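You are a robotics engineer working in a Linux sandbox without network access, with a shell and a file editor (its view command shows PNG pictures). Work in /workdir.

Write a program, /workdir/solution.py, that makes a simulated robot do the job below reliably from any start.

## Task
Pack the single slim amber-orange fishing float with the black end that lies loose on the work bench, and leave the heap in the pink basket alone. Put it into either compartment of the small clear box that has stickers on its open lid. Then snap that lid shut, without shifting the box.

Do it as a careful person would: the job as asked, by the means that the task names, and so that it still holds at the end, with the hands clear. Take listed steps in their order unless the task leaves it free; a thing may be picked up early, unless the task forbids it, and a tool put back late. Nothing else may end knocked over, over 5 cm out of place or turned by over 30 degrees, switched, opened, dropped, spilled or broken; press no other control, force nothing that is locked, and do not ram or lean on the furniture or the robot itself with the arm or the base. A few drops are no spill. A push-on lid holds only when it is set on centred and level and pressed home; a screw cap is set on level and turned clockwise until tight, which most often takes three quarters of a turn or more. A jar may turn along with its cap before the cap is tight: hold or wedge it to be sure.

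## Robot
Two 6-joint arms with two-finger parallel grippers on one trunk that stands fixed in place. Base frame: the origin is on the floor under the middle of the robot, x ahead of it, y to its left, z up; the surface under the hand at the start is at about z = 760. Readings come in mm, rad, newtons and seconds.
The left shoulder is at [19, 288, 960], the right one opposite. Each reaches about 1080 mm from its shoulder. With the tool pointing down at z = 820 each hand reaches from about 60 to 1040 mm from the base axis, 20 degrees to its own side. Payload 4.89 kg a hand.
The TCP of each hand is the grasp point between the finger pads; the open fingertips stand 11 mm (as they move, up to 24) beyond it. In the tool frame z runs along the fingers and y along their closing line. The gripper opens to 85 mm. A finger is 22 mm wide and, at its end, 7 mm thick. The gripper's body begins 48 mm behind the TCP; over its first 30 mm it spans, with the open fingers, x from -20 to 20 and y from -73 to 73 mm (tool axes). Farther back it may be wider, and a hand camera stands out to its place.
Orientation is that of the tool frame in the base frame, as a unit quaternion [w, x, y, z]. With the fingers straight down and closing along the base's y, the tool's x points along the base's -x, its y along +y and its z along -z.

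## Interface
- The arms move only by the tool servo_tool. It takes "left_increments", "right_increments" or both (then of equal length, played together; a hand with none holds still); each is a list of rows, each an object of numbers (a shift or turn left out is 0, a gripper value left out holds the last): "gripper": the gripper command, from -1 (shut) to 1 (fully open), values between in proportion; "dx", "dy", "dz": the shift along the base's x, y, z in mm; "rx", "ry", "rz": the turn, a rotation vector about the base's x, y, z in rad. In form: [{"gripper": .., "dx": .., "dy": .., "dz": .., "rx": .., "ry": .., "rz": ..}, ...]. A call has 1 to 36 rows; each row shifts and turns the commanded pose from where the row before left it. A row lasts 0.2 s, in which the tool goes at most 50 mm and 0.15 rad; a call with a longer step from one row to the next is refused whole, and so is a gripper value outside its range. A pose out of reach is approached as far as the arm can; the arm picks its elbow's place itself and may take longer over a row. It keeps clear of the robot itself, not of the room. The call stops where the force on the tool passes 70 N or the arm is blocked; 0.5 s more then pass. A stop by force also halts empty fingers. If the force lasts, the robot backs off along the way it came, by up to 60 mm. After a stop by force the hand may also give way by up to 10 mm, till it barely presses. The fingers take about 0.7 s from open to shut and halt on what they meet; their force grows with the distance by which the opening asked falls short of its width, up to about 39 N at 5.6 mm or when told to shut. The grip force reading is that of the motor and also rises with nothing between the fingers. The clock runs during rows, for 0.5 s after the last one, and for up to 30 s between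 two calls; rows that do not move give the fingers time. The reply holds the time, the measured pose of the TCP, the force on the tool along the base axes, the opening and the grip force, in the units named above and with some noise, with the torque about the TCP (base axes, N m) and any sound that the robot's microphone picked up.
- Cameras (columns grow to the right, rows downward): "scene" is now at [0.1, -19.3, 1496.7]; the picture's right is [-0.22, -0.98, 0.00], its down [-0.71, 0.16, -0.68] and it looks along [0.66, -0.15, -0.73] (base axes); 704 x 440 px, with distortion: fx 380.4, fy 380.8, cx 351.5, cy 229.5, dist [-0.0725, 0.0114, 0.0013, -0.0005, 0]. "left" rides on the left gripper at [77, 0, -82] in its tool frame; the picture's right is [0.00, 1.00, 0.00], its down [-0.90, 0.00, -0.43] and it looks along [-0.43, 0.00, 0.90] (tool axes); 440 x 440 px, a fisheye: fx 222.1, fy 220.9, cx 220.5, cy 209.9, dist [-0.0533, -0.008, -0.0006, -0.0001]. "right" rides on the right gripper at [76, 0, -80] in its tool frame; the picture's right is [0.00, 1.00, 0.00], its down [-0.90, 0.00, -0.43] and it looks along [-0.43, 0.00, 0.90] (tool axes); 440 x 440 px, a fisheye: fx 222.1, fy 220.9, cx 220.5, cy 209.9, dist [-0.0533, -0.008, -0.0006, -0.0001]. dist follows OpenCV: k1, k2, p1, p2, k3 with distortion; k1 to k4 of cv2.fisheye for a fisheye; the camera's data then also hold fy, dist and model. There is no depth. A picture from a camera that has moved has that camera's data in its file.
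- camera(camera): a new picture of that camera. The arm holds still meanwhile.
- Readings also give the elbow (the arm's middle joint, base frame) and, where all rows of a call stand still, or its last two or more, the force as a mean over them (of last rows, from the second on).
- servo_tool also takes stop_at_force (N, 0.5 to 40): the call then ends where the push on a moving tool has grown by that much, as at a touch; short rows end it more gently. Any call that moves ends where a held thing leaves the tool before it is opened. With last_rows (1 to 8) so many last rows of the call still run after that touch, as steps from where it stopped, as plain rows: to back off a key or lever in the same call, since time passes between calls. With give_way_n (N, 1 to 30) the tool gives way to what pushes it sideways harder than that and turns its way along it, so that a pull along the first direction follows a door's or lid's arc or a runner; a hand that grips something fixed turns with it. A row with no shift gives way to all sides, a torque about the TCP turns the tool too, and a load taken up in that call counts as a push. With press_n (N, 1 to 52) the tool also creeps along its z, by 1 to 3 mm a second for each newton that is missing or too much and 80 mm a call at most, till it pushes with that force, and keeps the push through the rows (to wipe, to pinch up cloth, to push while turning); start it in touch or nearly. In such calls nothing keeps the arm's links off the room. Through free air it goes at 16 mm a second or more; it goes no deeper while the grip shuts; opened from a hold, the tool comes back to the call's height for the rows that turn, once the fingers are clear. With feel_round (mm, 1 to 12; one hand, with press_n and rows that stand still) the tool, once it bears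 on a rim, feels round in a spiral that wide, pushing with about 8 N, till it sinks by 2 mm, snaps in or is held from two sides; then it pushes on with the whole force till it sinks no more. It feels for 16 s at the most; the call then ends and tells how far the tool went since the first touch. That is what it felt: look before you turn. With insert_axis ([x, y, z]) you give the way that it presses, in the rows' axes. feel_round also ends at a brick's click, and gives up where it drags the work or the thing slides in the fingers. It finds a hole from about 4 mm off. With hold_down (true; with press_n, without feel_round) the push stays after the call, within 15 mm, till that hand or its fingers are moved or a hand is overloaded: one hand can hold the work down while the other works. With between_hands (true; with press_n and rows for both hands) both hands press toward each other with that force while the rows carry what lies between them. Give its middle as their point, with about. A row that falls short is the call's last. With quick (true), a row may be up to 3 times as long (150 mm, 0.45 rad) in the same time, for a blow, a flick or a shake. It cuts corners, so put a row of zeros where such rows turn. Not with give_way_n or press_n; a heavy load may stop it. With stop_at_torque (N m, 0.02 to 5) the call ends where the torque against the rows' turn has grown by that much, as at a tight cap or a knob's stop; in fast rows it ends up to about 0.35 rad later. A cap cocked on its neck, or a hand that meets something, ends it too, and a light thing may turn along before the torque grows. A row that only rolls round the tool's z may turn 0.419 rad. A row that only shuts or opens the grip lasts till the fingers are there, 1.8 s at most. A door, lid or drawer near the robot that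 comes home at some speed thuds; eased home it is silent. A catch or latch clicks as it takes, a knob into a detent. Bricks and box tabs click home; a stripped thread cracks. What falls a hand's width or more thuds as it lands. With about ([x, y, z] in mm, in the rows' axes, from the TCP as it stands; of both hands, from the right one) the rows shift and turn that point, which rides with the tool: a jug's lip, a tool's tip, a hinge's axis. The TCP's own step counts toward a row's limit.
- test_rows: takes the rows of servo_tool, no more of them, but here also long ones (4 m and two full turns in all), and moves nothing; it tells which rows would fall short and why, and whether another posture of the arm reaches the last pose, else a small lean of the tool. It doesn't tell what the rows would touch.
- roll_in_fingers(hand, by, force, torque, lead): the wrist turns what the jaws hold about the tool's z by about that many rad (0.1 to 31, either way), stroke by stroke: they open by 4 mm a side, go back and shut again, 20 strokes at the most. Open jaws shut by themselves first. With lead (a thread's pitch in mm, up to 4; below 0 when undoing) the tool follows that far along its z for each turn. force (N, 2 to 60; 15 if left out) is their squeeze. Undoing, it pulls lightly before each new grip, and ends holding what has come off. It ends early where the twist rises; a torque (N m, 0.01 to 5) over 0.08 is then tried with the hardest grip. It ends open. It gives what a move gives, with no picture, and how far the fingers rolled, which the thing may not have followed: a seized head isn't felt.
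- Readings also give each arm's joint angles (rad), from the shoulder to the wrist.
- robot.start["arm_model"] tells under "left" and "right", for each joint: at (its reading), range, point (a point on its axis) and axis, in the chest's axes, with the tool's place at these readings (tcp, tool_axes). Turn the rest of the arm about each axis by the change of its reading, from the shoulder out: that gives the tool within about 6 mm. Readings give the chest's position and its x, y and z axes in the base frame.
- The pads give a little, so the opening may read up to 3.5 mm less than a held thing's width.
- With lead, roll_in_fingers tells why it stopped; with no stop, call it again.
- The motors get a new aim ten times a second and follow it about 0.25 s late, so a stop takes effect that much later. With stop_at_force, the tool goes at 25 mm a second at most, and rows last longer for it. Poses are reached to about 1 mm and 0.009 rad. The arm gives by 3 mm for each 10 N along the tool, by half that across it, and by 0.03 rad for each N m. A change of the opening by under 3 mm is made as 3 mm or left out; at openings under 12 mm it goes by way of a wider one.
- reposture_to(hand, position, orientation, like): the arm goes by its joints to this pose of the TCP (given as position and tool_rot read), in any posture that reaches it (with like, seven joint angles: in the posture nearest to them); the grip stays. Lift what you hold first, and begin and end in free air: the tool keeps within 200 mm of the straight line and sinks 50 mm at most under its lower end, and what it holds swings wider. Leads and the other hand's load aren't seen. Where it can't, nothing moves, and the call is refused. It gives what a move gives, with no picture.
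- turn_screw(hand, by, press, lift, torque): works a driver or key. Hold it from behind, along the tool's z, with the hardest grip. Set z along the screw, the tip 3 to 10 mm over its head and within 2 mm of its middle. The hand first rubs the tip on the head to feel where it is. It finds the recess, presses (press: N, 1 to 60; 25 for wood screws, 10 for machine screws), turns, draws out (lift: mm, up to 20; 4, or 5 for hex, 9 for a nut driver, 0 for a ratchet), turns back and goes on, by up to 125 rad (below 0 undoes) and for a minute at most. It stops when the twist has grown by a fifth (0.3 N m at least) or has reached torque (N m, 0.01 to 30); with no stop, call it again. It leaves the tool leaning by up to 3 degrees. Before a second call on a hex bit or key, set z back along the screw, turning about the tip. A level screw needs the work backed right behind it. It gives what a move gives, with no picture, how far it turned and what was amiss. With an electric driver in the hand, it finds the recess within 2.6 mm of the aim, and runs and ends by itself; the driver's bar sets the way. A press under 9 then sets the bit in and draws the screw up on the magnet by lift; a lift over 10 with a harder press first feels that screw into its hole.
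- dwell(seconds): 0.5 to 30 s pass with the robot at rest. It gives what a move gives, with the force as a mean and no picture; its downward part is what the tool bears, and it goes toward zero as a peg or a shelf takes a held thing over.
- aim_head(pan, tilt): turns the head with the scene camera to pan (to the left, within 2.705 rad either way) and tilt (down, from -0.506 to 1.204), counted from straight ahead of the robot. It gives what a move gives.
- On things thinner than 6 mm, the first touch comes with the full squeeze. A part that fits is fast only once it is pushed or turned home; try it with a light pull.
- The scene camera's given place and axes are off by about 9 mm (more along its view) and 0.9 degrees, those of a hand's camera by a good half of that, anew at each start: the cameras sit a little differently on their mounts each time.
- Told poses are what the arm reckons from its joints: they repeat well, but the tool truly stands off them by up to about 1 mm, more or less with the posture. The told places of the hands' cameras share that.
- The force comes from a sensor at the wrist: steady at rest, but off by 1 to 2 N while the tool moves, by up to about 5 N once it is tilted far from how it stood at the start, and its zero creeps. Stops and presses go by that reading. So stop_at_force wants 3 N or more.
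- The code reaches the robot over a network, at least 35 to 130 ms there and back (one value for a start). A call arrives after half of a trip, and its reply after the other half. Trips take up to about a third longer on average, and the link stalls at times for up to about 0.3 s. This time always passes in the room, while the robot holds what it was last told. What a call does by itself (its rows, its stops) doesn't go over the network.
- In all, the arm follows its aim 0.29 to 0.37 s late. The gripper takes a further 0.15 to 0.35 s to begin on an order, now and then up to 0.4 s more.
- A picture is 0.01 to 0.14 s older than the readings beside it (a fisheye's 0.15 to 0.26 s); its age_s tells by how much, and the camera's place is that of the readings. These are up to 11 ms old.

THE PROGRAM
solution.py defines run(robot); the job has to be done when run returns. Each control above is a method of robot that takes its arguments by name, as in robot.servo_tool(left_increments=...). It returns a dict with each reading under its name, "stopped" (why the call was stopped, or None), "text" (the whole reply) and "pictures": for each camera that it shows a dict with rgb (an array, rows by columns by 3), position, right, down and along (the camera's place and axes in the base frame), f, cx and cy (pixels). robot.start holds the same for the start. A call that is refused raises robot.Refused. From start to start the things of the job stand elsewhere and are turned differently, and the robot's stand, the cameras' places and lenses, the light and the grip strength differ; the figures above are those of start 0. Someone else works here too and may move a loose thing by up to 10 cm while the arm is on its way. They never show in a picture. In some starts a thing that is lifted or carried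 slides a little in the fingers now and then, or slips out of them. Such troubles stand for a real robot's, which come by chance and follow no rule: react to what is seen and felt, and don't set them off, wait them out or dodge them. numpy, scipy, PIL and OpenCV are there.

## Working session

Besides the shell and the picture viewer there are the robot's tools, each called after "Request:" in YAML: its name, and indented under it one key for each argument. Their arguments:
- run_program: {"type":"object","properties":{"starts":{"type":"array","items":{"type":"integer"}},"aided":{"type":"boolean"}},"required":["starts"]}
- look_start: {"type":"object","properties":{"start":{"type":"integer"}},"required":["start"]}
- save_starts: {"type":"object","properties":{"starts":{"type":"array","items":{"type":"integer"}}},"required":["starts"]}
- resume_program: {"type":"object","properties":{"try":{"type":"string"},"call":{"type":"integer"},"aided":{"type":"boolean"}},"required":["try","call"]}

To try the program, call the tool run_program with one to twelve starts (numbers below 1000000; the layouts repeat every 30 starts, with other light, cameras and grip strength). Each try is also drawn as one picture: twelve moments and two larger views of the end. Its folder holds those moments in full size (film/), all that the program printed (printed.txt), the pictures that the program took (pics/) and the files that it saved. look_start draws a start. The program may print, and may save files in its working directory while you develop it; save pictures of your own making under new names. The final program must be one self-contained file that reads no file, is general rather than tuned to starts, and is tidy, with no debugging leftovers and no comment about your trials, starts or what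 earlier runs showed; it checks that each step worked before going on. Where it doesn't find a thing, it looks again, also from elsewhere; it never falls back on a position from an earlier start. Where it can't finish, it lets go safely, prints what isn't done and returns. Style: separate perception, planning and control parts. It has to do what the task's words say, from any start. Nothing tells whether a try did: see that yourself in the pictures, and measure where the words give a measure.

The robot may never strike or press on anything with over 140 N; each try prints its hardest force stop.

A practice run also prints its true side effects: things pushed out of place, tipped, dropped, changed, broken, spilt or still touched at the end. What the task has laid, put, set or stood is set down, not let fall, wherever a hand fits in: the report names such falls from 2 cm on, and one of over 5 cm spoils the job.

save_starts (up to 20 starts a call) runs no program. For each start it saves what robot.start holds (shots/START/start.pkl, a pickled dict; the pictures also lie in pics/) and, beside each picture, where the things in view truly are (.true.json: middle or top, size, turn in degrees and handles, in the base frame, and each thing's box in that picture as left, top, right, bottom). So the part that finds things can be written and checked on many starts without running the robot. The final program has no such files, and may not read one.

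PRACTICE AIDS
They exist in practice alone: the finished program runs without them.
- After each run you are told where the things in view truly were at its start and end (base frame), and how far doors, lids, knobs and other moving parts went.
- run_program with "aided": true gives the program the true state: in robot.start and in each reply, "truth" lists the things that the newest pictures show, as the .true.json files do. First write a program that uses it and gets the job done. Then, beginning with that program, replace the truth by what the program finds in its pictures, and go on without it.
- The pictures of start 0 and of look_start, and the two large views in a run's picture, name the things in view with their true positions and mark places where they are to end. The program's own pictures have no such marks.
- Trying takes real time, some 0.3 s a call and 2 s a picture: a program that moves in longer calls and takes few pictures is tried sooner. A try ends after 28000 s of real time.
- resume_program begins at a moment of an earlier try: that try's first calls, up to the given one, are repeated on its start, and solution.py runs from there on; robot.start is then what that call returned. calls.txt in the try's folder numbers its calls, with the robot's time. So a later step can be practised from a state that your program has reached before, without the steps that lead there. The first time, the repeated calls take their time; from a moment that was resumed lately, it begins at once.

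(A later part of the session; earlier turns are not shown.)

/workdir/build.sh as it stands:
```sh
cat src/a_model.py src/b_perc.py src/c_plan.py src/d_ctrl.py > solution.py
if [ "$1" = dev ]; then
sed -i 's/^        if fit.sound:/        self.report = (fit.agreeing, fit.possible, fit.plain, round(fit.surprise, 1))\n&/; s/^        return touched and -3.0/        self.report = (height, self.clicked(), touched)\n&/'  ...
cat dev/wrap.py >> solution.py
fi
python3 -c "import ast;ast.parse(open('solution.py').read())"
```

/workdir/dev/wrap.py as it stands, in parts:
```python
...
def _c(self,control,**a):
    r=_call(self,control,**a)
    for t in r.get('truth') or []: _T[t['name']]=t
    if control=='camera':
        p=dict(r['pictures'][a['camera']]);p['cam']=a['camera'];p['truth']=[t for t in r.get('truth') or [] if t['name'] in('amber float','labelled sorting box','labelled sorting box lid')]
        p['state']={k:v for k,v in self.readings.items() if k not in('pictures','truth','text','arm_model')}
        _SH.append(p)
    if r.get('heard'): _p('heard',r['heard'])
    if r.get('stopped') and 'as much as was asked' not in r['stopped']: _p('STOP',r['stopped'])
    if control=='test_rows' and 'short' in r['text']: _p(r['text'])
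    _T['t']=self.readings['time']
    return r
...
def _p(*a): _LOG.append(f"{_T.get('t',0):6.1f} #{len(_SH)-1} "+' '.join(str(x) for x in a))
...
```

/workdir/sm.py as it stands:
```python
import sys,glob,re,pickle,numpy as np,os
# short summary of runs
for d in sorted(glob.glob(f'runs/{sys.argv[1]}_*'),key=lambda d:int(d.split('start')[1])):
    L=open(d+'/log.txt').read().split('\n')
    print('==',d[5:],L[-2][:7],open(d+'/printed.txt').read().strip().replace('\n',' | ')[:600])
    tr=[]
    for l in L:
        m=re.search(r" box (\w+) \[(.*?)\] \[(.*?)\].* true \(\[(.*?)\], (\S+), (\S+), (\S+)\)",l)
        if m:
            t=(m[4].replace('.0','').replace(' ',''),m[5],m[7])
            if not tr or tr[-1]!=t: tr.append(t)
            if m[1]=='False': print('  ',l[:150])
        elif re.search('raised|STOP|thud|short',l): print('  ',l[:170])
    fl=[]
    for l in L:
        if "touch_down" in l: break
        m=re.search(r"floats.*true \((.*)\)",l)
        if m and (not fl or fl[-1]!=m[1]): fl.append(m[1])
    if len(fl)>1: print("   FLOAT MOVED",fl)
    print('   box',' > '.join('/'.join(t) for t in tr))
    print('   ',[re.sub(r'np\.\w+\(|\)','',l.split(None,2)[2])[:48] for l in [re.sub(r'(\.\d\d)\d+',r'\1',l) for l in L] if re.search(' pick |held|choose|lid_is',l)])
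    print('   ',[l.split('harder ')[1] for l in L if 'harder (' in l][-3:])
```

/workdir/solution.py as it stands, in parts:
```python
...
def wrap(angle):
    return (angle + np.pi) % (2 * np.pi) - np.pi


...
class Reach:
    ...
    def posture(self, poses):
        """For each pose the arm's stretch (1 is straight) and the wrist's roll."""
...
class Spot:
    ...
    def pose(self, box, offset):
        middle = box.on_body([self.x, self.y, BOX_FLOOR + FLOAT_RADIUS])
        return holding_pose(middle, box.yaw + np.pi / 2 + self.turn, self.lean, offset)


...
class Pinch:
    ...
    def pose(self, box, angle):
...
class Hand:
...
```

Request:
run_program:
  starts: [49,7,3,8]
  aided: true

```text
start 49: the program ran to its end; ended at 136 s after 71 calls; force stops 0; side effects: none; picture: runs/019_start49/film.png
truly, at the start (base frame, mm): amber float middle [481.0, -32.0, 765.0], turned 17.0 degrees; labelled sorting box middle [624.0, -92.0, 775.0], turned -169.0 degrees; labelled sorting box lid middle [638.0, -165.0, 827.0], turned to 120.1 degrees (shut 0.0, open 182.0); white bottle cap middle [740.0, -400.0, 766.0], turned -90.0 degrees; mobile phone middle [686.0, -506.0, 764.0], turned -84.0 degrees; orange float middle [851.0, -20.0, 822.0], turned 32.0 degrees; small lime float middle [874.0, 22.0, 819.0], turned 79.0 degrees; wooden float middle [852.0, -37.0, 822.0], turned 54.0 degrees; pliers handle middle [832.0, -407.0, 765.0], turned to 0.0 degrees (shut 0.0, open 28.0); wooden float middle [867.0, -2.0, 818.0], turned 149.0 degrees; pink float middle [869.0, -22.0, 819.0], turned -50.0 degrees; flat-nosed pliers middle [832.0, -421.0, 764.0], turned -90.0 degrees; steel rod middle [838.0, -381.0, 762.0], turned -87.0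 degrees; small lime float middle [892.0, 25.0, 821.0], turned -32.0 degrees; swivel box lid middle [816.0, -548.0, 800.0], turned to -0.0 degrees (shut 0.0, open 182.0); swivel bag middle [815.0, -504.0, 774.0], turned 5.0 degrees
truly, at the end (base frame, mm): amber float middle [652.0, -82.0, 768.0], turned -81.0 degrees; labelled sorting box middle [624.0, -93.0, 775.0], turned -170.0 degrees; labelled sorting box lid middle [624.0, -93.0, 796.0], turned to -0.0 degrees (shut 0.0, open 182.0); orange float middle [851.0, -20.0, 822.0], turned 32.0 degrees; wooden float middle [852.0, -37.0, 822.0], turned 54.0 degrees; wooden float middle [878.0, -52.0, 823.0], turned -85.0 degrees; wooden float middle [867.0, -2.0, 818.0], turned 149.0 degrees; pink basket middle [889.0, -61.0, 842.0], turned -86.0 degrees; small lime float middle [874.0, 22.0, 819.0], turned 79.0 degrees; small lime float middle [892.0, 25.0, 821.0], turned -32.0 degrees; red and navy float middle [907.0, 3.0, 814.0], turned -169.0 degrees; red and navy float middle [922.0, -26.0, 819.0], turned 30.0 degrees; orange float middle [931.0, -36.0, 823.0], turned 29.0 degrees; pink float middle [926.0, 15.0, 815.0], turned -68.0 degrees; small lime float middle [943.0, -49.0, 821.0], turned -126.0 degrees; wooden float middle [962.0, -41.0, 821.0], turned 65.0 degrees
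truly, parts that move: labelled sorting box lid turns from 0 (shut) to 182 (open) degrees: 120.1 at the start, -0 to 120.1 on the way, -0 at the end; pliers handle turns from 0 (shut) to 28 (open) degrees: 0 at the start, 0 to 0 on the way, 0 at the end; swivel box lid turns from 0 (shut) to 182 (open) degrees: -0 at the start, -0 to -0 on the way, -0 at the end
Done: the float is in the box and the lid is snapped shut.

start 7: the program ran to its end; ended at 151 s after 73 calls; force stops 0; side effects: none; picture: runs/019_start7/film.png
truly, at the start (base frame, mm): amber float middle [514.0, 92.0, 765.0], turned 136.0 degrees; labelled sorting box middle [746.0, -67.0, 775.0], turned 34.0 degrees; labelled sorting box lid middle [705.0, -6.0, 827.0], turned to 120.1 degrees (shut 0.0, open 182.0); white bottle cap middle [840.0, -400.0, 766.0], turned -90.0 degrees; mobile phone middle [786.0, -506.0, 764.0], turned -84.0 degrees
truly, at the end (base frame, mm): amber float middle [722.0, -86.0, 768.0], turned 124.0 degrees; labelled sorting box middle [745.0, -66.0, 775.0], turned 34.0 degrees; labelled sorting box lid middle [745.0, -66.0, 796.0], turned to -0.0 degrees (shut 0.0, open 182.0); pink float middle [953.0, -62.0, 815.0], turned 39.0 degrees; wooden float middle [952.0, -37.0, 822.0], turned 54.0 degrees; lime barrel float middle [959.0, -109.0, 817.0], turned 79.0 degrees; wooden float middle [968.0, -73.0, 822.0], turned 36.0 degrees; red and navy float middle [958.0, -140.0, 810.0], turned -58.0 degrees; small lime float middle [978.0, -83.0, 829.0], turned 64.0 degrees; pink float middle [958.0, -95.0, 811.0], turned 177.0 degrees; small lime float middle [967.0, -128.0, 814.0], turned 98.0 degrees; pink basket middle [989.0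, -61.0, 842.0], turned -86.0 degrees; orange float middle [970.0, -84.0, 814.0], turned 178.0 degrees; wooden float middle [978.0, -52.0, 823.0], turned -85.0 degrees; wooden float middle [986.0, -133.0, 818.0], turned 53.0 degrees; orange float middle [986.0, -118.0, 813.0], turned 27.0 degrees
truly, parts that move: labelled sorting box lid turns from 0 (shut) to 182 (open) degrees: 120.1 at the start, -0 to 120.1 on the way, -0 at the end; pliers handle turns from 0 (shut) to 28 (open) degrees: 0 at the start, 0 to 0 on the way, 0 at the end; frosted sorting box lid turns from 0 (shut) to 182 (open) degrees: 158.2 at the start, 158.2 to 158.2 on the way, 158.2 at the end
Done: the float is in the box and the lid is snapped shut.

start 3: the program ran to its end; ended at 152 s after 73 calls; force stops 0; side effects: none; picture: runs/019_start3/film.png
truly, at the start (base frame, mm): amber float middle [751.0, 59.0, 765.0], turned -127.0 degrees; labelled sorting box middle [648.0, -189.0, 775.0], turned 32.0 degrees; labelled sorting box lid middle [609.0, -127.0, 827.0], turned to 120.1 degrees (shut 0.0, open 182.0); mobile phone middle [786.0, -556.0, 764.0], turned -84.0 degrees
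truly, at the end (base frame, mm): amber float middle [624.0, -212.0, 768.0], turned -58.0 degrees; labelled sorting box middle [648.0, -190.0, 775.0], turned 32.0 degrees; labelled sorting box lid middle [648.0, -190.0, 796.0], turned to -0.0 degrees (shut 0.0, open 182.0); small lime float middle [978.0, -132.0, 829.0], turned 64.0 degrees; white bottle cap middle [840.0, -450.0, 766.0], turned -90.0 degrees; pink basket middle [989.0, -111.0, 842.0], turned -86.0 degrees; wooden float middle [978.0, -102.0, 823.0], turned -85.0 degrees; steel rod middle [938.0, -431.0, 762.0], turned -87.0 degrees; small lime float middle [992.0, -25.0, 821.0], turned -32.0 degrees; red and navy float middle [1022.0, -76.0, 819.0], turned 30.0 degrees; wooden float middle [1039.0, -132.0, 820.0], turned 117.0 degrees; frosted sorting box middle [1032.0, -299.0, 805.0], turned -89.0 degrees; pliers handle middle [932.0, -457.0, 765.0], turned to 0.0 degrees (shut 0.0, open 28.0); mobile phone middle [786.0, -556.0, 764.0], turned -84.0 degrees; red and navy float middle [1007.0, -47.0, 814.0], turned -169.0 degrees; flat-nosed pliers middle [932.0, -471.0, 764.0], turned -90.0 degrees
truly, parts that move: labelled sorting box lid turns from 0 (shut) to 182 (open) degrees: 120.1 at the start, -0 to 121.3 on the way, -0 at the end; pliers handle turns from 0 (shut) to 28 (open) degrees: 0 at the start, 0 to 0 on the way, 0 at the end
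Done: the float is in the box and the lid is snapped shut.

start 8: the program ran to its end; ended at 159 s after 76 calls; force stops 0; side effects: none; picture: runs/019_start8/film.png
truly, at the start (base frame, mm): amber float middle [739.0, 202.0, 765.0], turned -44.0 degrees; labelled sorting box middle [596.0, -266.0, 775.0], turned 167.0 degrees; labelled sorting box lid middle [579.0, -338.0, 827.0], turned to 120.1 degrees (shut 0.0, open 182.0); mobile phone middle [686.0, -456.0, 764.0], turned -84.0 degrees; white bottle cap middle [740.0, -350.0, 766.0], turned -90.0 degrees; swivel box lid middle [816.0, -498.0, 800.0], turned to -0.0 degrees (shut 0.0, open 182.0); swivel bag middle [815.0, -454.0, 774.0], turned 5.0 degrees; swivel box middle [816.0, -498.0, 777.0], turned -87.0 degrees; red jar lid middle [700.0, -670.0, 767.0], turned -90.0 degrees; swivel bag middle [823.0, -542.0, 775.0], turned -2.0 degrees; flat-nosed pliers middle [832.0, -371.0, 764.0], turned -90.0 degrees; pliers handle middle [832.0, -357.0, 765.0], turned to 0.0 degrees (shut 0.0, open 28.0); steel rod middle [838.0, -331.0, 762.0], turned -87.0 degrees; small lime float middle [874.0, 72.0, 819.0], turned 79.0 degrees; pink float middle [869.0, 28.0, 819.0], turned -50.0 degrees; wooden float middle [867.0, 48.0, 818.0], turned 149.0 degrees
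truly, at the end (base frame, mm): amber float middle [570.0, -255.0, 768.0], turned -104.0 degrees; labelled sorting box middle [596.0, -267.0, 775.0], turned 166.0 degrees; labelled sorting box lid middle [596.0, -268.0, 796.0], turned to -0.0 degrees (shut 0.0, open 182.0); white bottle cap middle [740.0, -350.0, 766.0], turned -90.0 degrees; small lime float middle [809.0, -100.0, 818.0], turned 130.0 degrees; wooden float middle [796.0, -74.0, 821.0], turned -79.0 degrees; lime barrel float middle [801.0, -79.0, 808.0], turned -81.0 degrees; orange float middle [816.0, -100.0, 804.0], turned 175.0 degrees; orange float middle [809.0, -88.0, 801.0], turned -103.0 degrees; wooden float middle [833.0, -111.0, 810.0], turned 172.0 degrees; mobile phone middle [686.0, -456.0, 764.0], turned -84.0 degrees; steel rod middle [838.0, -331.0, 762.0], turned -87.0 degrees; pliers handle middle [832.0, -357.0, 765.0], turned to 0.0 degrees (shut 0.0, open 28.0); flat-nosed pliers middle [832.0, -371.0, 764.0], turned -90.0 degrees; wooden float middle [886.0, -83.0, 818.0], turned 53.0 degrees; swivel bag middle [815.0, -454.0, 774.0], turned 5.0 degrees
truly, parts that move: labelled sorting box lid turns from 0 (shut) to 182 (open) degrees: 120.1 at the start, -0 to 120.1 on the way, -0 at the end; swivel box lid turns from 0 (shut) to 182 (open) degrees: -0 at the start, -0 to -0 on the way, -0 at the end; pliers handle turns from 0 (shut) to 28 (open) degrees: 0 at the start, 0 to 0 on the way, 0 at the end
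Done: the float is in the box and the lid is snapped shut.
```

```bash
cd /workdir && python3 sm.py 019 | grep -E "==|box |STOP|raised"; grep -h -A3 "keep_box" runs/019_*/log.txt | cut -c1-190
```

```text
== 019_start3  148.8  Done: the float is in the box and the lid is snapped shut.
   box 648,-189,775/32.0/120.1 > 650,-190,775/32.0/50.0 > 648,-191,775/32.0/50.0
== 019_start7  147.8  Done: the float is in the box and the lid is snapped shut.
   box 746,-67,775/34.0/120.1 > 744,-66,775/34.0/49.7 > 746,-65,775/34.0/49.6
== 019_start8  155.9  Done: the float is in the box and the lid is snapped shut.
   box 596,-266,775/167.0/120.1 > 597,-268,775/166.0/49.6 > 596,-267,775/166.0/49.7
== 019_start49  133.2  Done: the float is in the box and the lid is snapped shut.
   box 624,-92,775/-169.0/120.1 > 624,-92,775/-170.0/50.5 > 624,-93,775/-170.0/50.4
 111.0 #14 keep_box shift [-1.3, 0.5, 0.0]
 113.9 #14 grip 24.0
 115.8 #15 box True [109.0, 137.0, 137.0, 0.3] [648.5, -191.7, 759.8, 32.3, 50.0] st 0.0 true ([648.0, -191.0, 775.0], 32.0, 0, 50.0)
 115.8 #15 turn_lid 
--
  95.6 #14 keep_box shift [0.1, -1.2, -0.0]
  98.3 #14 grip 23.9
 100.2 #15 box True [128.0, 137.0, 137.0, 0.2] [623.4, -92.1, 759.8, -170.7, 50.2] st 0.0 true ([624.0, -93.0, 775.0], -170.0, 0, 50.4)
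 100.2 #15 turn_lid 
--
 107.8 #14 keep_box shift [1.8, -0.8, -0.0]
 110.4 #14 grip 23.9
 112.2 #15 box True [111.0, 137.0, 137.0, 0.3] [744.2, -65.9, 759.8, 34.0, 52.8] st 0.0 true ([746.0, -65.0, 775.0], 34.0, 0, 49.6)
 112.2 #15 turn_lid 
--
 120.6 #16 keep_box shift [-1.2, 1.4, 0.0]
 123.2 #16 grip 23.9
 125.0 #17 box True [137.0, 137.0, 137.0, 0.4] [595.1, -267.8, 759.0, 165.8, 49.7] st 0.0 true ([596.0, -267.0, 775.0], 166.0, 0, 49.7)
 125.0 #17 turn_lid 
```

```bash
cd /workdir && sh build.sh && grep -nE "_LOG|pickle|open\(|truth|report|keep_box shift" solution.py; awk 'length>110' solution.py | wc -l; wc -l solution.py; python3 -m pyflakes solution.py 2>&1 | head; md5sum solution.py; cp solution.py solution_final_candidate.txt; grep -n "#" solution.py | grep -viE "^[0-9]+:\s*# (=|-)" | cut -c1-150
```

```text
1120:        """Repeat a step until it reports itself done."""
0
1559 solution.py
python3.13: No module named pyflakes
a0037c7448cc8ffea9579aa3af6cf8bc  solution.py
19:# Shapes of the things and of the hand
26:WORK_AREA = (330.0, 1000.0, -620.0, 560.0)      # x from, x to, y from, y to
30:FLOAT_BODY_AREA = 205.0     # the amber part, seen from above
32:# Box frame: x along the hinge, y towards it, z up from the bench.
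37:LID_RADIUS = 90.0           # from the hinge to the lid's free edge
38:LID_DEPTH = 6.4             # from the lid's rim to its outer face
41:BASKET_FOOT, BASKET_TOP = 30.0, 135.0           # above the bench
44:TIP = 24.0                  # nearly shut fingertips beyond the TCP
137:    middle: np.ndarray      # of its amber body
171:# Perception
366:# The rims show as bright lines; rounded corners, catch and hinges are left out.
425:# Stickers on the lid: middle along the hinge and out from it, width, height.
468:    from_outside = camera[2] > 0.2 * np.linalg.norm(camera)     # the lid's rim shows as a band
505:    agreeing: int           # edge points that lie on a bright line
508:    surprise: float         # squared standard deviations from what was known
560:            # A rough state can settle on the wrong lines, so several are tried.
601:# Planning
604:TRAVEL_Z = BENCH_Z + 185.0          # the fingertips pass over lid and basket
605:CARRY_HEIGHT = RIM_Z + 12.0         # of the fingertips; a slipped float falls no farther
609:LID_GIVE = 1.5                      # the pinched lid runs ahead in the pads by so much
610:PUSH_FROM = np.radians(63.0)        # below this angle a push holds the box down
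749:    pose: Pose          # fingertips just over the surface
750:    lean: float         # about the closing line
752:    width: float        # of the float between the pads
753:    offset: float       # of the float's middle along the tool's x
754:    room: float         # round the hand on its way down
809:        offset = side * (8.5 - FLOAT_LENGTH / 2 * abs(twist))       # both ends stay on the pads
871:    # Of two ways round, the one towards the basket is the surer to stay over the bench.
909:    corner: float       # which end of the hinge
910:    facing: float       # 1: the camera is over the lid's middle
911:    lean: float         # outward, in the lid's plane
912:    until: float        # the lid angle at which the hand lets go
971:# Control
1094:        self.hand = None            # the working hand; the other one is parked
1100:        self.first_place = None     # where the float was first seen from close by
1101:        self.held = None            # the Grasp while the float is in the hand
```

Request:
run_program:
  starts: [20,21,22,23,24,25,26,27,28,29]

```text
start 20: the program ran to its end; ended at 37 s after 27 calls; force stops 0; side effects: none; picture: runs/020_start20/film.png
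truly, at the start (base frame, mm): amber float middle [743.0, 203.0, 765.0], turned 36.0 degrees; labelled sorting box middle [548.0, -239.0, 775.0], turned -166.0 degrees; labelled sorting box lid middle [566.0, -311.0, 827.0], turned to 120.1 degrees (shut 0.0, open 182.0)
truly, at the end (base frame, mm): amber float middle [743.0, 203.0, 765.0], turned 36.0 degrees; labelled sorting box middle [548.0, -239.0, 775.0], turned -166.0 degrees; labelled sorting box lid middle [566.0, -311.0, 827.0], turned to 120.1 degrees (shut 0.0, open 182.0); white bottle cap middle [840.0, -400.0, 766.0], turned -90.0 degrees; mobile phone middle [786.0, -506.0, 764.0], turned -84.0 degrees
truly, parts that move: labelled sorting box lid turns from 0 (shut) to 182 (open) degrees: 120.1 at the start, 120.1 to 120.1 on the way, 120.1 at the end; pliers handle turns from 0 (shut) to 28 (open) degrees: 0 at the start, 0 to 0 on the way, 0 at the end
Trying again: the right hand did not get to its place (fell short).
Trying again: the right hand did not get to its place (fell short).
Trying again: the right hand did not get to its place (fell short).
Trying again: the right hand did not get to its place (fell short).
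Trying again: the right hand did not get to its place (fell short).
Trying again: the right hand did not get to its place (fell short).
Trying again: the right hand did not get to its place (fell short).
Trying again: the right hand did not get to its place (fell short).
Not done: the float is not in the box and the lid is not snapped shut (too many attempts).

start 21: the program ran to its end; ended at 140 s after 73 calls; force stops 1, the hardest at 70 N; side effects: none; picture: runs/020_start21/film.png
truly, at the start (base frame, mm): amber float middle [780.0, 54.0, 765.0], turned 10.0 degrees; labelled sorting box middle [751.0, -172.0, 775.0], turned -23.0 degrees; labelled sorting box lid middle [780.0, -104.0, 827.0], turned to 120.1 degrees (shut 0.0, open 182.0); white bottle cap middle [840.0, -400.0, 766.0], turned -90.0 degrees; mobile phone middle [786.0, -506.0, 764.0], turned -84.0 degrees; pliers handle middle [932.0, -407.0, 765.0], turned to 0.0 degrees (shut 0.0, open 28.0); flat-nosed pliers middle [932.0, -421.0, 764.0], turned -90.0 degrees; steel rod middle [938.0, -381.0, 762.0], turned -87.0 degrees; swivel box lid middle [916.0, -548.0, 800.0], turned to -0.0 degrees (shut 0.0, open 182.0); swivel bag middle [915.0, -504.0, 774.0], turned 5.0 degrees
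truly, at the end (base frame, mm): amber float middle [721.0, -162.0, 768.0], turned 66.0 degrees; labelled sorting box middle [750.0, -171.0, 775.0], turned -24.0 degrees; labelled sorting box lid middle [750.0, -171.0, 796.0], turned to -0.0 degrees (shut 0.0, open 182.0); wooden float middle [896.0, -124.0, 821.0], turned -79.0 degrees; small lime float middle [909.0, -151.0, 818.0], turned 130.0 degrees; wooden float middle [901.0, -102.0, 820.0], turned -63.0 degrees; orange float middle [918.0, -132.0, 815.0], turned -41.0 degrees; orange float middle [907.0, -116.0, 812.0], turned -141.0 degrees; lime barrel float middle [899.0, -78.0, 822.0], turned -47.0 degrees; small lime float middle [910.0, -88.0, 814.0], turned -19.0 degrees; wooden float middle [933.0, -161.0, 810.0], turned 172.0 degrees; orange float middle [925.0, -133.0, 800.0], turned -77.0 degrees; orange float middle [935.0, -132.0, 810.0], turned -71.0 degrees; red and navy float middle [900.0, -65.0, 814.0], turned -117.0 degrees; orange float middle [935.0, -83.0, 822.0], turned 4.0 degrees; wooden float middle [890.0, -34.0, 819.0], turned 90.0 degrees
truly, parts that move: labelled sorting box lid turns from 0 (shut) to 182 (open) degrees: 120.1 at the start, -0 to 120.1 on the way, -0 at the end; pliers handle turns from 0 (shut) to 28 (open) degrees: 0 at the start, 0 to 0 on the way, 0 at the end; swivel box lid turns from 0 (shut) to 182 (open) degrees: -0 at the start, -0 to -0 on the way, -0 at the end
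Done: the float is in the box and the lid is snapped shut.

start 22: the program ran to its end; ended at 147 s after 74 calls; force stops 1, the hardest at 70 N; side effects: none; picture: runs/020_start22/film.png
truly, at the start (base frame, mm): amber float middle [559.0, -11.0, 765.0], turned 100.0 degrees; labelled sorting box middle [652.0, -244.0, 775.0], turned -12.0 degrees; labelled sorting box lid middle [668.0, -172.0, 827.0], turned to 120.1 degrees (shut 0.0, open 182.0); mobile phone middle [736.0, -456.0, 764.0], turned -84.0 degrees; white bottle cap middle [790.0, -350.0, 766.0], turned -90.0 degrees; small lime float middle [924.0, 72.0, 819.0], turned 79.0 degrees; red jar lid middle [750.0, -670.0, 767.0], turned -90.0 degrees; wooden float middle [918.0, -23.0, 822.0], turned 36.0 degrees; swivel box lid middle [866.0, -498.0, 800.0], turned to -0.0 degrees (shut 0.0, open 182.0); wooden float middle [928.0, -2.0, 823.0], turned -85.0 degrees
truly, at the end (base frame, mm): amber float middle [622.0, -244.0, 768.0], turned 78.0 degrees; labelled sorting box middle [652.0, -245.0, 775.0], turned -12.0 degrees; labelled sorting box lid middle [652.0, -244.0, 796.0], turned to -0.0 degrees (shut 0.0, open 182.0); white bottle cap middle [790.0, -350.0, 766.0], turned -90.0 degrees; mobile phone middle [736.0, -456.0, 764.0], turned -84.0 degrees; wooden float middle [846.0, -74.0, 821.0], turned -79.0 degrees; pliers handle middle [882.0, -357.0, 765.0], turned to 0.0 degrees (shut 0.0, open 28.0); steel rod middle [888.0, -331.0, 762.0], turned -87.0 degrees; flat-nosed pliers middle [882.0, -371.0, 764.0], turned -90.0 degrees; swivel bag middle [865.0, -454.0, 774.0], turned 5.0 degrees; swivel box lid middle [866.0, -498.0, 800.0], turned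 to -0.0 degrees (shut 0.0, open 182.0); swivel box middle [866.0, -498.0, 777.0], turned -87.0 degrees; wooden float middle [936.0, -83.0, 818.0], turned 53.0 degrees; frosted sorting box middle [982.0, -199.0, 805.0], turned -89.0 degrees; small lime float middle [928.0, -32.0, 829.0], turned 64.0 degrees; wooden float middle [918.0, -23.0, 822.0], turned 36.0 degrees
truly, parts that move: labelled sorting box lid turns from 0 (shut) to 182 (open) degrees: 120.1 at the start, -0 to 120.1 on the way, -0 at the end; swivel box lid turns from 0 (shut) to 182 (open) degrees: -0 at the start, -0 to -0 on the way, -0 at the end; pliers handle turns from 0 (shut) to 28 (open) degrees: 0 at the start, 0 to 0 on the way, 0 at the end
Done: the float is in the box and the lid is snapped shut.

start 23: the program ran to its end; ended at 129 s after 68 calls; force stops 0; side effects: none; picture: runs/020_start23/film.png
truly, at the start (base frame, mm): amber float middle [734.0, 69.0, 765.0], turned -91.0 degrees; labelled sorting box middle [525.0, 95.0, 775.0], turned 151.0 degrees; labelled sorting box lid middle [489.0, 31.0, 827.0], turned to 120.1 degrees (shut 0.0, open 182.0); lime barrel float middle [909.0, -58.0, 817.0], turned 79.0 degrees; white bottle cap middle [790.0, -350.0, 766.0], turned -90.0 degrees; wooden float middle [918.0, -23.0, 822.0], turned 36.0 degrees; small lime float middle [928.0, -33.0, 829.0], turned 64.0 degrees; wooden float middle [936.0, -83.0, 818.0], turned 53.0 degrees; orange float middle [936.0, -68.0, 813.0], turned 27.0 degrees; knotted bead bag middle [973.0, 448.0, 856.0], turned -93.0 degrees; maroon bead bag middle [968.0, 512.0, 853.0], turned -93.0 degrees; pink basket middle [939.0, -11.0, 842.0], turned -86.0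 degrees; small lime float middle [956.0, -75.0, 822.0], turned 55.0 degrees; wooden float middle [928.0, -2.0, 823.0], turned -85.0 degrees; large lime float middle [951.0, -39.0, 819.0], turned -109.0 degrees; small paper bag middle [991.0, 515.0, 852.0]
truly, at the end (base frame, mm): amber float middle [557.0, 87.0, 768.0], turned -121.0 degrees; labelled sorting box middle [527.0, 95.0, 775.0], turned 150.0 degrees; labelled sorting box lid middle [527.0, 95.0, 796.0], turned to -0.0 degrees (shut 0.0, open 182.0); wooden float middle [929.0, -3.0, 823.0], turned -85.0 degrees; pink basket middle [940.0, -12.0, 842.0], turned -86.0 degrees; small lime float middle [929.0, -33.0, 828.0], turned 64.0 degrees
truly, parts that move: labelled sorting box lid turns from 0 (shut) to 182 (open) degrees: 120.1 at the start, -0 to 120.1 on the way, -0 at the end
Done: the float is in the box and the lid is snapped shut.

start 24: the program ran to its end; ended at 140 s after 70 calls; force stops 0; side effects: none; picture: runs/020_start24/film.png
truly, at the start (base frame, mm): amber float middle [559.0, 204.0, 765.0], turned 13.0 degrees; labelled sorting box middle [515.0, -198.0, 775.0], turned 171.0 degrees; labelled sorting box lid middle [503.0, -271.0, 827.0], turned to 120.1 degrees (shut 0.0, open 182.0); white bottle cap middle [790.0, -400.0, 766.0], turned -90.0 degrees; mobile phone middle [736.0, -506.0, 764.0], turned -84.0 degrees
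truly, at the end (base frame, mm): amber float middle [545.0, -198.0, 768.0], turned -100.0 degrees; labelled sorting box middle [516.0, -198.0, 775.0], turned 170.0 degrees; labelled sorting box lid middle [516.0, -198.0, 796.0], turned to -0.0 degrees (shut 0.0, open 182.0); white bottle cap middle [790.0, -400.0, 766.0], turned -90.0 degrees; wooden float middle [918.0, -73.0, 822.0], turned 36.0 degrees; small lime float middle [928.0, -82.0, 829.0], turned 64.0 degrees; wooden float middle [936.0, -133.0, 818.0], turned 53.0 degrees
truly, parts that move: labelled sorting box lid turns from 0 (shut) to 182 (open) degrees: 120.1 at the start, -0 to 120.6 on the way, -0 at the end; pliers handle turns from 0 (shut) to 28 (open) degrees: 0 at the start, 0 to 0 on the way, 0 at the end; swivel box lid turns from 0 (shut) to 182 (open) degrees: -0 at the start, -0 to -0 on the way, -0 at the end
Done: the float is in the box and the lid is snapped shut.

start 25: the program ran to its end; ended at 43 s after 28 calls; force stops 0; side effects: none; picture: runs/020_start25/film.png
truly, at the start (base frame, mm): amber float middle [613.0, 181.0, 765.0], turned -27.0 degrees; labelled sorting box middle [635.0, -236.0, 775.0], turned 16.0 degrees; labelled sorting box lid middle [614.0, -165.0, 827.0], turned to 120.1 degrees (shut 0.0, open 182.0); small lime float middle [924.0, 22.0, 819.0], turned 79.0 degrees; pink float middle [919.0, -22.0, 819.0], turned -50.0 degrees; wooden float middle [917.0, -2.0, 818.0], turned 149.0 degrees; small lime float middle [942.0, 25.0, 821.0], turned -32.0 degrees; wooden float middle [928.0, -52.0, 823.0], turned -85.0 degrees; wooden float middle [918.0, -73.0, 822.0], turned 36.0 degrees; pink basket middle [939.0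, -61.0, 842.0], turned -86.0 degrees; small lime float middle [928.0, -82.0, 829.0], turned 64.0 degrees; red and navy float middle [957.0, 3.0, 814.0], turned -169.0 degrees; pink float middle [965.0, -7.0, 811.0], turned 33.0 degrees; pink float middle [976.0, 15.0, 815.0], turned -68.0 degrees; red and navy float middle [972.0, -26.0, 819.0], turned 30.0 degrees; orange float middle [987.0, 18.0, 821.0], turned -85.0 degrees
truly, at the end (base frame, mm): amber float middle [613.0, 181.0, 765.0], turned -27.0 degrees; labelled sorting box middle [635.0, -236.0, 775.0], turned 16.0 degrees; labelled sorting box lid middle [614.0, -165.0, 827.0], turned to 120.1 degrees (shut 0.0, open 182.0); white bottle cap middle [790.0, -400.0, 766.0], turned -90.0 degrees; mobile phone middle [736.0, -506.0, 764.0], turned -84.0 degrees; wooden float middle [936.0, -133.0, 818.0], turned 53.0 degrees; wooden float middle [918.0, -73.0, 822.0], turned 36.0 degrees; steel rod middle [888.0, -381.0, 762.0], turned -87.0 degrees; small lime float middle [928.0, -82.0, 829.0], turned 64.0 degrees; pliers handle middle [882.0, -407.0, 765.0], turned to 0.0 degrees (shut 0.0, open 28.0); flat-nosed pliers middle [882.0, -421.0, 764.0], turned -90.0 degrees; small lime float middle [956.0, -125.0, 822.0], turned 55.0 degrees; pink basket middle [939.0, -61.0, 842.0], turned -86.0 degrees; wooden float middle [928.0, -52.0, 823.0], turned -85.0 degrees; pink float middle [919.0, -22.0, 819.0], turned -50.0 degrees; large lime float middle [951.0, -88.0, 819.0], turned -109.0 degrees
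truly, parts that move: labelled sorting box lid turns from 0 (shut) to 182 (open) degrees: 120.1 at the start, 120.1 to 120.1 on the way, 120.1 at the end; pliers handle turns from 0 (shut) to 28 (open) degrees: 0 at the start, 0 to 0 on the way, 0 at the end
Trying again: the right hand did not get to its place (fell short).
Trying again: the right hand did not get to its place (fell short).
Trying again: the right hand did not get to its place (fell short).
Trying again: the right hand did not get to its place (fell short).
Trying again: the right hand did not get to its place (fell short).
Trying again: the right hand did not get to its place (fell short).
Trying again: the right hand did not get to its place (fell short).
Trying again: the right hand did not get to its place (fell short).
Not done: the float is not in the box and the lid is not snapped shut (too many attempts).

start 26: the program ran to its end; ended at 140 s after 70 calls; force stops 0; side effects: none; picture: runs/020_start26/film.png
truly, at the start (base frame, mm): amber float middle [708.0, 65.0, 765.0], turned 155.0 degrees; labelled sorting box middle [513.0, -98.0, 775.0], turned 176.0 degrees; labelled sorting box lid middle [508.0, -171.0, 827.0], turned to 120.1 degrees (shut 0.0, open 182.0); white bottle cap middle [790.0, -350.0, 766.0], turned -90.0 degrees; mobile phone middle [736.0, -456.0, 764.0], turned -84.0 degrees; pliers handle middle [882.0, -357.0, 765.0], turned to 0.0 degrees (shut 0.0, open 28.0); flat-nosed pliers middle [882.0, -371.0, 764.0], turned -90.0 degrees; steel rod middle [888.0, -331.0, 762.0], turned -87.0 degrees; swivel bag middle [865.0, -454.0, 774.0], turned 5.0 degrees; swivel box lid middle [866.0, -498.0, 800.0], turned to -0.0 degrees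 (shut 0.0, open 182.0); swivel box middle [866.0, -498.0, 777.0], turned -87.0 degrees; swivel bag middle [873.0, -542.0, 775.0], turned -2.0 degrees; frosted sorting box middle [982.0, -199.0, 805.0], turned -89.0 degrees; wooden float middle [936.0, -83.0, 818.0], turned 53.0 degrees; wooden float middle [906.0, 65.0, 819.0], turned -28.0 degrees; small lime float middle [956.0, -75.0, 822.0], turned 55.0 degrees
truly, at the end (base frame, mm): amber float middle [545.0, -97.0, 768.0], turned 84.0 degrees; labelled sorting box middle [514.0, -99.0, 775.0], turned 174.0 degrees; labelled sorting box lid middle [514.0, -100.0, 796.0], turned to -0.0 degrees (shut 0.0, open 182.0); small lime float middle [928.0, -33.0, 829.0], turned 64.0 degrees; wooden float middle [928.0, -2.0, 823.0], turned -85.0 degrees; pink basket middle [939.0, -11.0, 842.0], turned -86.0 degrees; white bottle cap middle [790.0, -350.0, 766.0], turned -90.0 degrees
truly, parts that move: labelled sorting box lid turns from 0 (shut) to 182 (open) degrees: 120.1 at the start, -0 to 120.1 on the way, -0 at the end; pliers handle turns from 0 (shut) to 28 (open) degrees: 0 at the start, 0 to 0 on the way, 0 at the end; swivel box lid turns from 0 (shut) to 182 (open) degrees: -0 at the start, -0 to -0 on the way, -0 at the end
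Done: the float is in the box and the lid is snapped shut.

start 27: the program ran to its end; ended at 144 s after 72 calls; force stops 0; side effects: none; picture: runs/020_start27/film.png
truly, at the start (base frame, mm): amber float middle [725.0, 176.0, 765.0], turned -153.0 degrees; labelled sorting box middle [690.0, -68.0, 775.0], turned 3.0 degrees; labelled sorting box lid middle [687.0, 6.0, 827.0], turned to 120.1 degrees (shut 0.0, open 182.0); knotted bead bag middle [973.0, 398.0, 856.0], turned -93.0 degrees; maroon bead bag middle [968.0, 462.0, 853.0], turned -93.0 degrees; small paper bag middle [991.0, 465.0, 852.0]; wooden float middle [883.0, -161.0, 810.0], turned 172.0 degrees; line stop carton middle [980.0, 441.0, 774.0], turned -93.0 degrees; orange float middle [885.0, -83.0, 822.0], turned 4.0 degrees; orange float middle [892.0, -117.0, 814.0], turned -77.0 degrees; red and navy float middle [908.0, -140.0, 810.0], turned -58.0 degrees; lime barrel float middle [909.0, -108.0, 817.0], turned 79.0 degrees; frosted tub lid middle [1066.0, 455.0, 884.0], turned -93.0 degrees; white bottle cap middle [790.0, -400.0, 766.0], turned -90.0 degrees; small lime float middle [924.0, 22.0, 819.0], turned 79.0 degrees; small lime float middle [917.0, -128.0, 814.0], turned 98.0 degrees
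truly, at the end (base frame, mm): amber float middle [659.0, -72.0, 768.0], turned -87.0 degrees; labelled sorting box middle [689.0, -66.0, 775.0], turned 3.0 degrees; labelled sorting box lid middle [689.0, -66.0, 796.0], turned to -0.0 degrees (shut 0.0, open 182.0); orange float middle [885.0, -83.0, 822.0], turned 4.0 degrees; orange float middle [892.0, -117.0, 814.0], turned -77.0 degrees; pink float middle [903.0, -62.0, 815.0], turned 39.0 degrees; wooden float middle [883.0, -161.0, 810.0], turned 172.0 degrees; wooden float middle [902.0, -37.0, 822.0], turned 54.0 degrees; lime barrel float middle [909.0, -108.0, 817.0], turned 79.0 degrees; wooden float middle [918.0, -73.0, 822.0], turned 36.0 degrees; red and navy float middle [908.0, -140.0, 810.0], turned -58.0 degrees; small lime float middle [928.0, -83.0, 829.0], turned 64.0 degrees; small lime float middle [917.0, -128.0, 814.0], turned 98.0 degrees; pink basket middle [939.0, -61.0, 842.0], turned -86.0 degrees; wooden float middle [928.0, -52.0, 823.0], turned -85.0 degrees; wooden float middle [936.0, -133.0, 818.0], turned 53.0 degrees
truly, parts that move: labelled sorting box lid turns from 0 (shut) to 182 (open) degrees: 120.1 at the start, -0 to 120.2 on the way, -0 at the end
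Done: the float is in the box and the lid is snapped shut.

start 28: the program ran to its end; ended at 141 s after 73 calls; force stops 0; side effects: none; picture: runs/020_start28/film.png
truly, at the start (base frame, mm): amber float middle [733.0, -114.0, 765.0], turned 58.0 degrees; labelled sorting box middle [678.0, -229.0, 775.0], turned 129.0 degrees; labelled sorting box lid middle [621.0, -275.0, 827.0], turned to 120.1 degrees (shut 0.0, open 182.0); mobile phone middle [736.0, -556.0, 764.0], turned -84.0 degrees
truly, at the end (base frame, mm): amber float middle [705.0, -246.0, 768.0], turned -140.0 degrees; labelled sorting box middle [679.0, -229.0, 775.0], turned 130.0 degrees; labelled sorting box lid middle [678.0, -229.0, 796.0], turned to -0.0 degrees (shut 0.0, open 182.0); wooden float middle [851.0, -152.0, 820.0], turned -63.0 degrees; small lime float middle [859.0, -200.0, 818.0], turned 130.0 degrees; lime barrel float middle [849.0, -128.0, 822.0], turned -47.0 degrees; orange float middle [857.0, -166.0, 812.0], turned -141.0 degrees; orange float middle [868.0, -181.0, 815.0], turned -41.0 degrees; small lime float middle [860.0, -138.0, 814.0], turned -19.0 degrees; red and navy float middle [850.0, -115.0, 814.0], turned -117.0 degrees; orange float middle [885.0, -133.0, 822.0], turned 4.0 degrees; orange float middle [885.0, -182.0, 810.0], turned -71.0 degrees; large lime float middle [866.0, -115.0, 820.0], turned -97.0 degrees; orange float middle [875.0, -183.0, 800.0], turned -77.0 degrees; wooden float middle [883.0, -211.0, 810.0], turned 172.0 degrees; pink float middle [874.0, -147.0, 809.0], turned 170.0 degrees
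truly, parts that move: labelled sorting box lid turns from 0 (shut) to 182 (open) degrees: 120.1 at the start, -0 to 120.1 on the way, -0 at the end; pliers handle turns from 0 (shut) to 28 (open) degrees: 0 at the start, 0 to 0 on the way, 0 at the end
Done: the float is in the box and the lid is snapped shut.

start 29: the program ran to its end; ended at 164 s after 76 calls; force stops 0; side effects: none; picture: runs/020_start29/film.png
truly, at the start (base frame, mm): amber float middle [714.0, 131.0, 765.0], turned 104.0 degrees; labelled sorting box middle [686.0, -4.0, 775.0], turned 125.0 degrees; labelled sorting box lid middle [626.0, -46.0, 827.0], turned to 120.1 degrees (shut 0.0, open 182.0); white bottle cap middle [790.0, -350.0, 766.0], turned -90.0 degrees; mobile phone middle [736.0, -456.0, 764.0], turned -84.0 degrees; small lime float middle [917.0, -78.0, 814.0], turned 98.0 degrees; steel rod middle [888.0, -331.0, 762.0], turned -87.0 degrees; wooden float middle [936.0, -83.0, 818.0], turned 53.0 degrees; pliers handle middle [882.0, -357.0, 765.0], turned to 0.0 degrees (shut 0.0, open 28.0); flat-nosed pliers middle [882.0, -371.0, 764.0], turned -90.0 degrees; small lime float middle [928.0, -33.0, 829.0], turned 64.0 degrees; wooden float middle [918.0, -23.0, 822.0], turned 36.0 degrees; small lime float middle [956.0, -75.0, 822.0], turned 55.0 degrees; pink basket middle [939.0, -11.0, 842.0], turned -86.0 degrees; frosted sorting box middle [982.0, -199.0, 805.0], turned -89.0 degrees; orange float middle [899.0, 83.0, 817.0], turned -2.0 degrees
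truly, at the end (base frame, mm): amber float middle [706.0, -28.0, 768.0], turned -131.0 degrees; labelled sorting box middle [685.0, -6.0, 775.0], turned 125.0 degrees; labelled sorting box lid middle [685.0, -6.0, 796.0], turned to -0.0 degrees (shut 0.0, open 182.0); lime barrel float middle [849.0, -28.0, 822.0], turned -47.0 degrees; red and navy float middle [850.0, -15.0, 814.0], turned -117.0 degrees; wooden float middle [851.0, -52.0, 820.0], turned -63.0 degrees; orange float middle [859.0, 21.0, 814.0], turned 42.0 degrees; red and navy float middle [857.0, 36.0, 818.0], turned -163.0 degrees; large lime float middle [861.0, 7.0, 810.0], turned 37.0 degrees; large lime float middle [866.0, -15.0, 820.0], turned -97.0 degrees; small lime float middle [860.0, -38.0, 814.0], turned -19.0 degrees; pink float middle [854.0, 8.0, 798.0], turned 125.0 degrees; orange float middle [857.0, -66.0, 812.0], turned -141.0 degrees; orange float middle [870.0, -27.0, 800.0], turned -74.0 degrees; orange float middle [871.0, 6.0, 801.0], turned -132.0 degrees; small lime float middle [882.0, -36.0, 810.0], turned -6.0 degrees
truly, parts that move: labelled sorting box lid turns from 0 (shut) to 182 (open) degrees: 120.1 at the start, -0 to 120.1 on the way, -0 at the end; pliers handle turns from 0 (shut) to 28 (open) degrees: 0 at the start, 0 to 0 on the way, 0 at the end
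Done: the float is in the box and the lid is snapped shut.
```

```bash
cd /workdir && ls runs/020_start20 && cut -c1-420 runs/020_start20/calls.txt; echo; cut -c1-300 runs/020_start25/calls.txt | head -16
```

```text
calls.txt
film
film.png
pics
printed.txt
solution.py
1 3.9 s servo_tool
2 6.4 s servo_tool
3 7.5 s aim_head
4 7.6 s camera
5 12.0 s servo_tool
6 12.1 s camera
7 16.4 s servo_tool
8 16.5 s camera
9 20.3 s servo_tool
10 20.4 s camera
11 21.7 s servo_tool
12 22.6 s servo_tool
13 23.5 s servo_tool
14 24.4 s servo_tool
15 25.3 s servo_tool
16 26.2 s servo_tool
17 27.1 s servo_tool
18 28.0 s servo_tool
19 28.9 s servo_tool
20 29.8 s servo_tool
21 30.7 s servo_tool
22 31.6 s servo_tool
23 32.5 s servo_tool
24 33.4 s servo_tool
25 34.4 s servo_tool
26 35.2 s servo_tool
27 36.5 s servo_tool

1 3.9 s servo_tool
2 6.2 s servo_tool
3 7.4 s aim_head
4 7.5 s camera
5 12.2 s servo_tool
6 12.3 s camera
7 16.9 s servo_tool
8 17.0 s camera
9 25.1 s servo_tool
10 26.3 s servo_tool
11 26.4 s camera
12 27.6 s servo_tool
13 28.5 s servo_tool
14 29.5 s servo_tool
15 30.4 s servo_tool
16 31.4 s servo_tool
```

View /workdir/runs/020_start20/film.png

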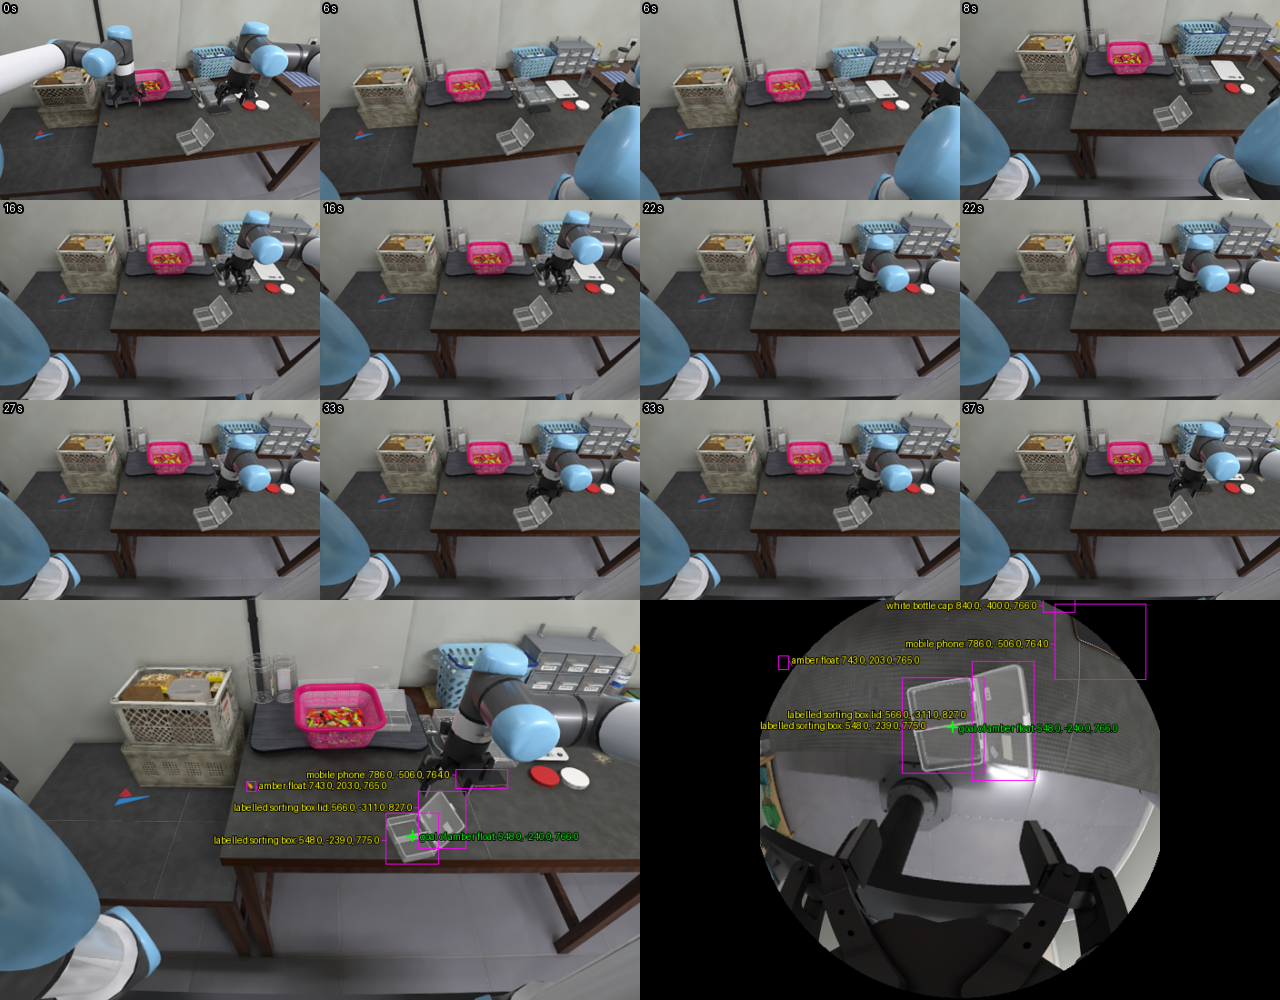

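```bash
cd /workdir && cp -r src src_bak_020 && python3 - <<'E'
s=open('dev/wrap.py').read()
s=s.replace("    if r.get('heard'): _p(","""    if control=='servo_tool' and ('short' in r['text'] or 'reach' in r['text']):
        rows=a.get('left_increments') or a.get('right_increments')
        _p('SHORT',len(rows),{k:round(v,2) for k,v in rows[0].items()},r['text'][:900].replace('\\n',' | '))
    if r.get('heard'): _p(""")
open('dev/wrap.py','w').write(s)
E
sh build.sh dev; cat >> solution.py <<'E'
_mv=Hand.move
def _m(self,poses,step=46.0):
    st,ro=self.reach.posture([self.pose]+poses)
    _p('move',self.side,len(poses),self.pose.position.round(),poses[-1].position.round(),'stretch',st.max().round(3),'roll',np.unwrap(ro)[[0,-1]].round(2),'joints',self.link.readings[self.side+'_joint angles'])
    return _mv(self,poses,step)
Hand.move=_m
E
```

```text
(no output)
```

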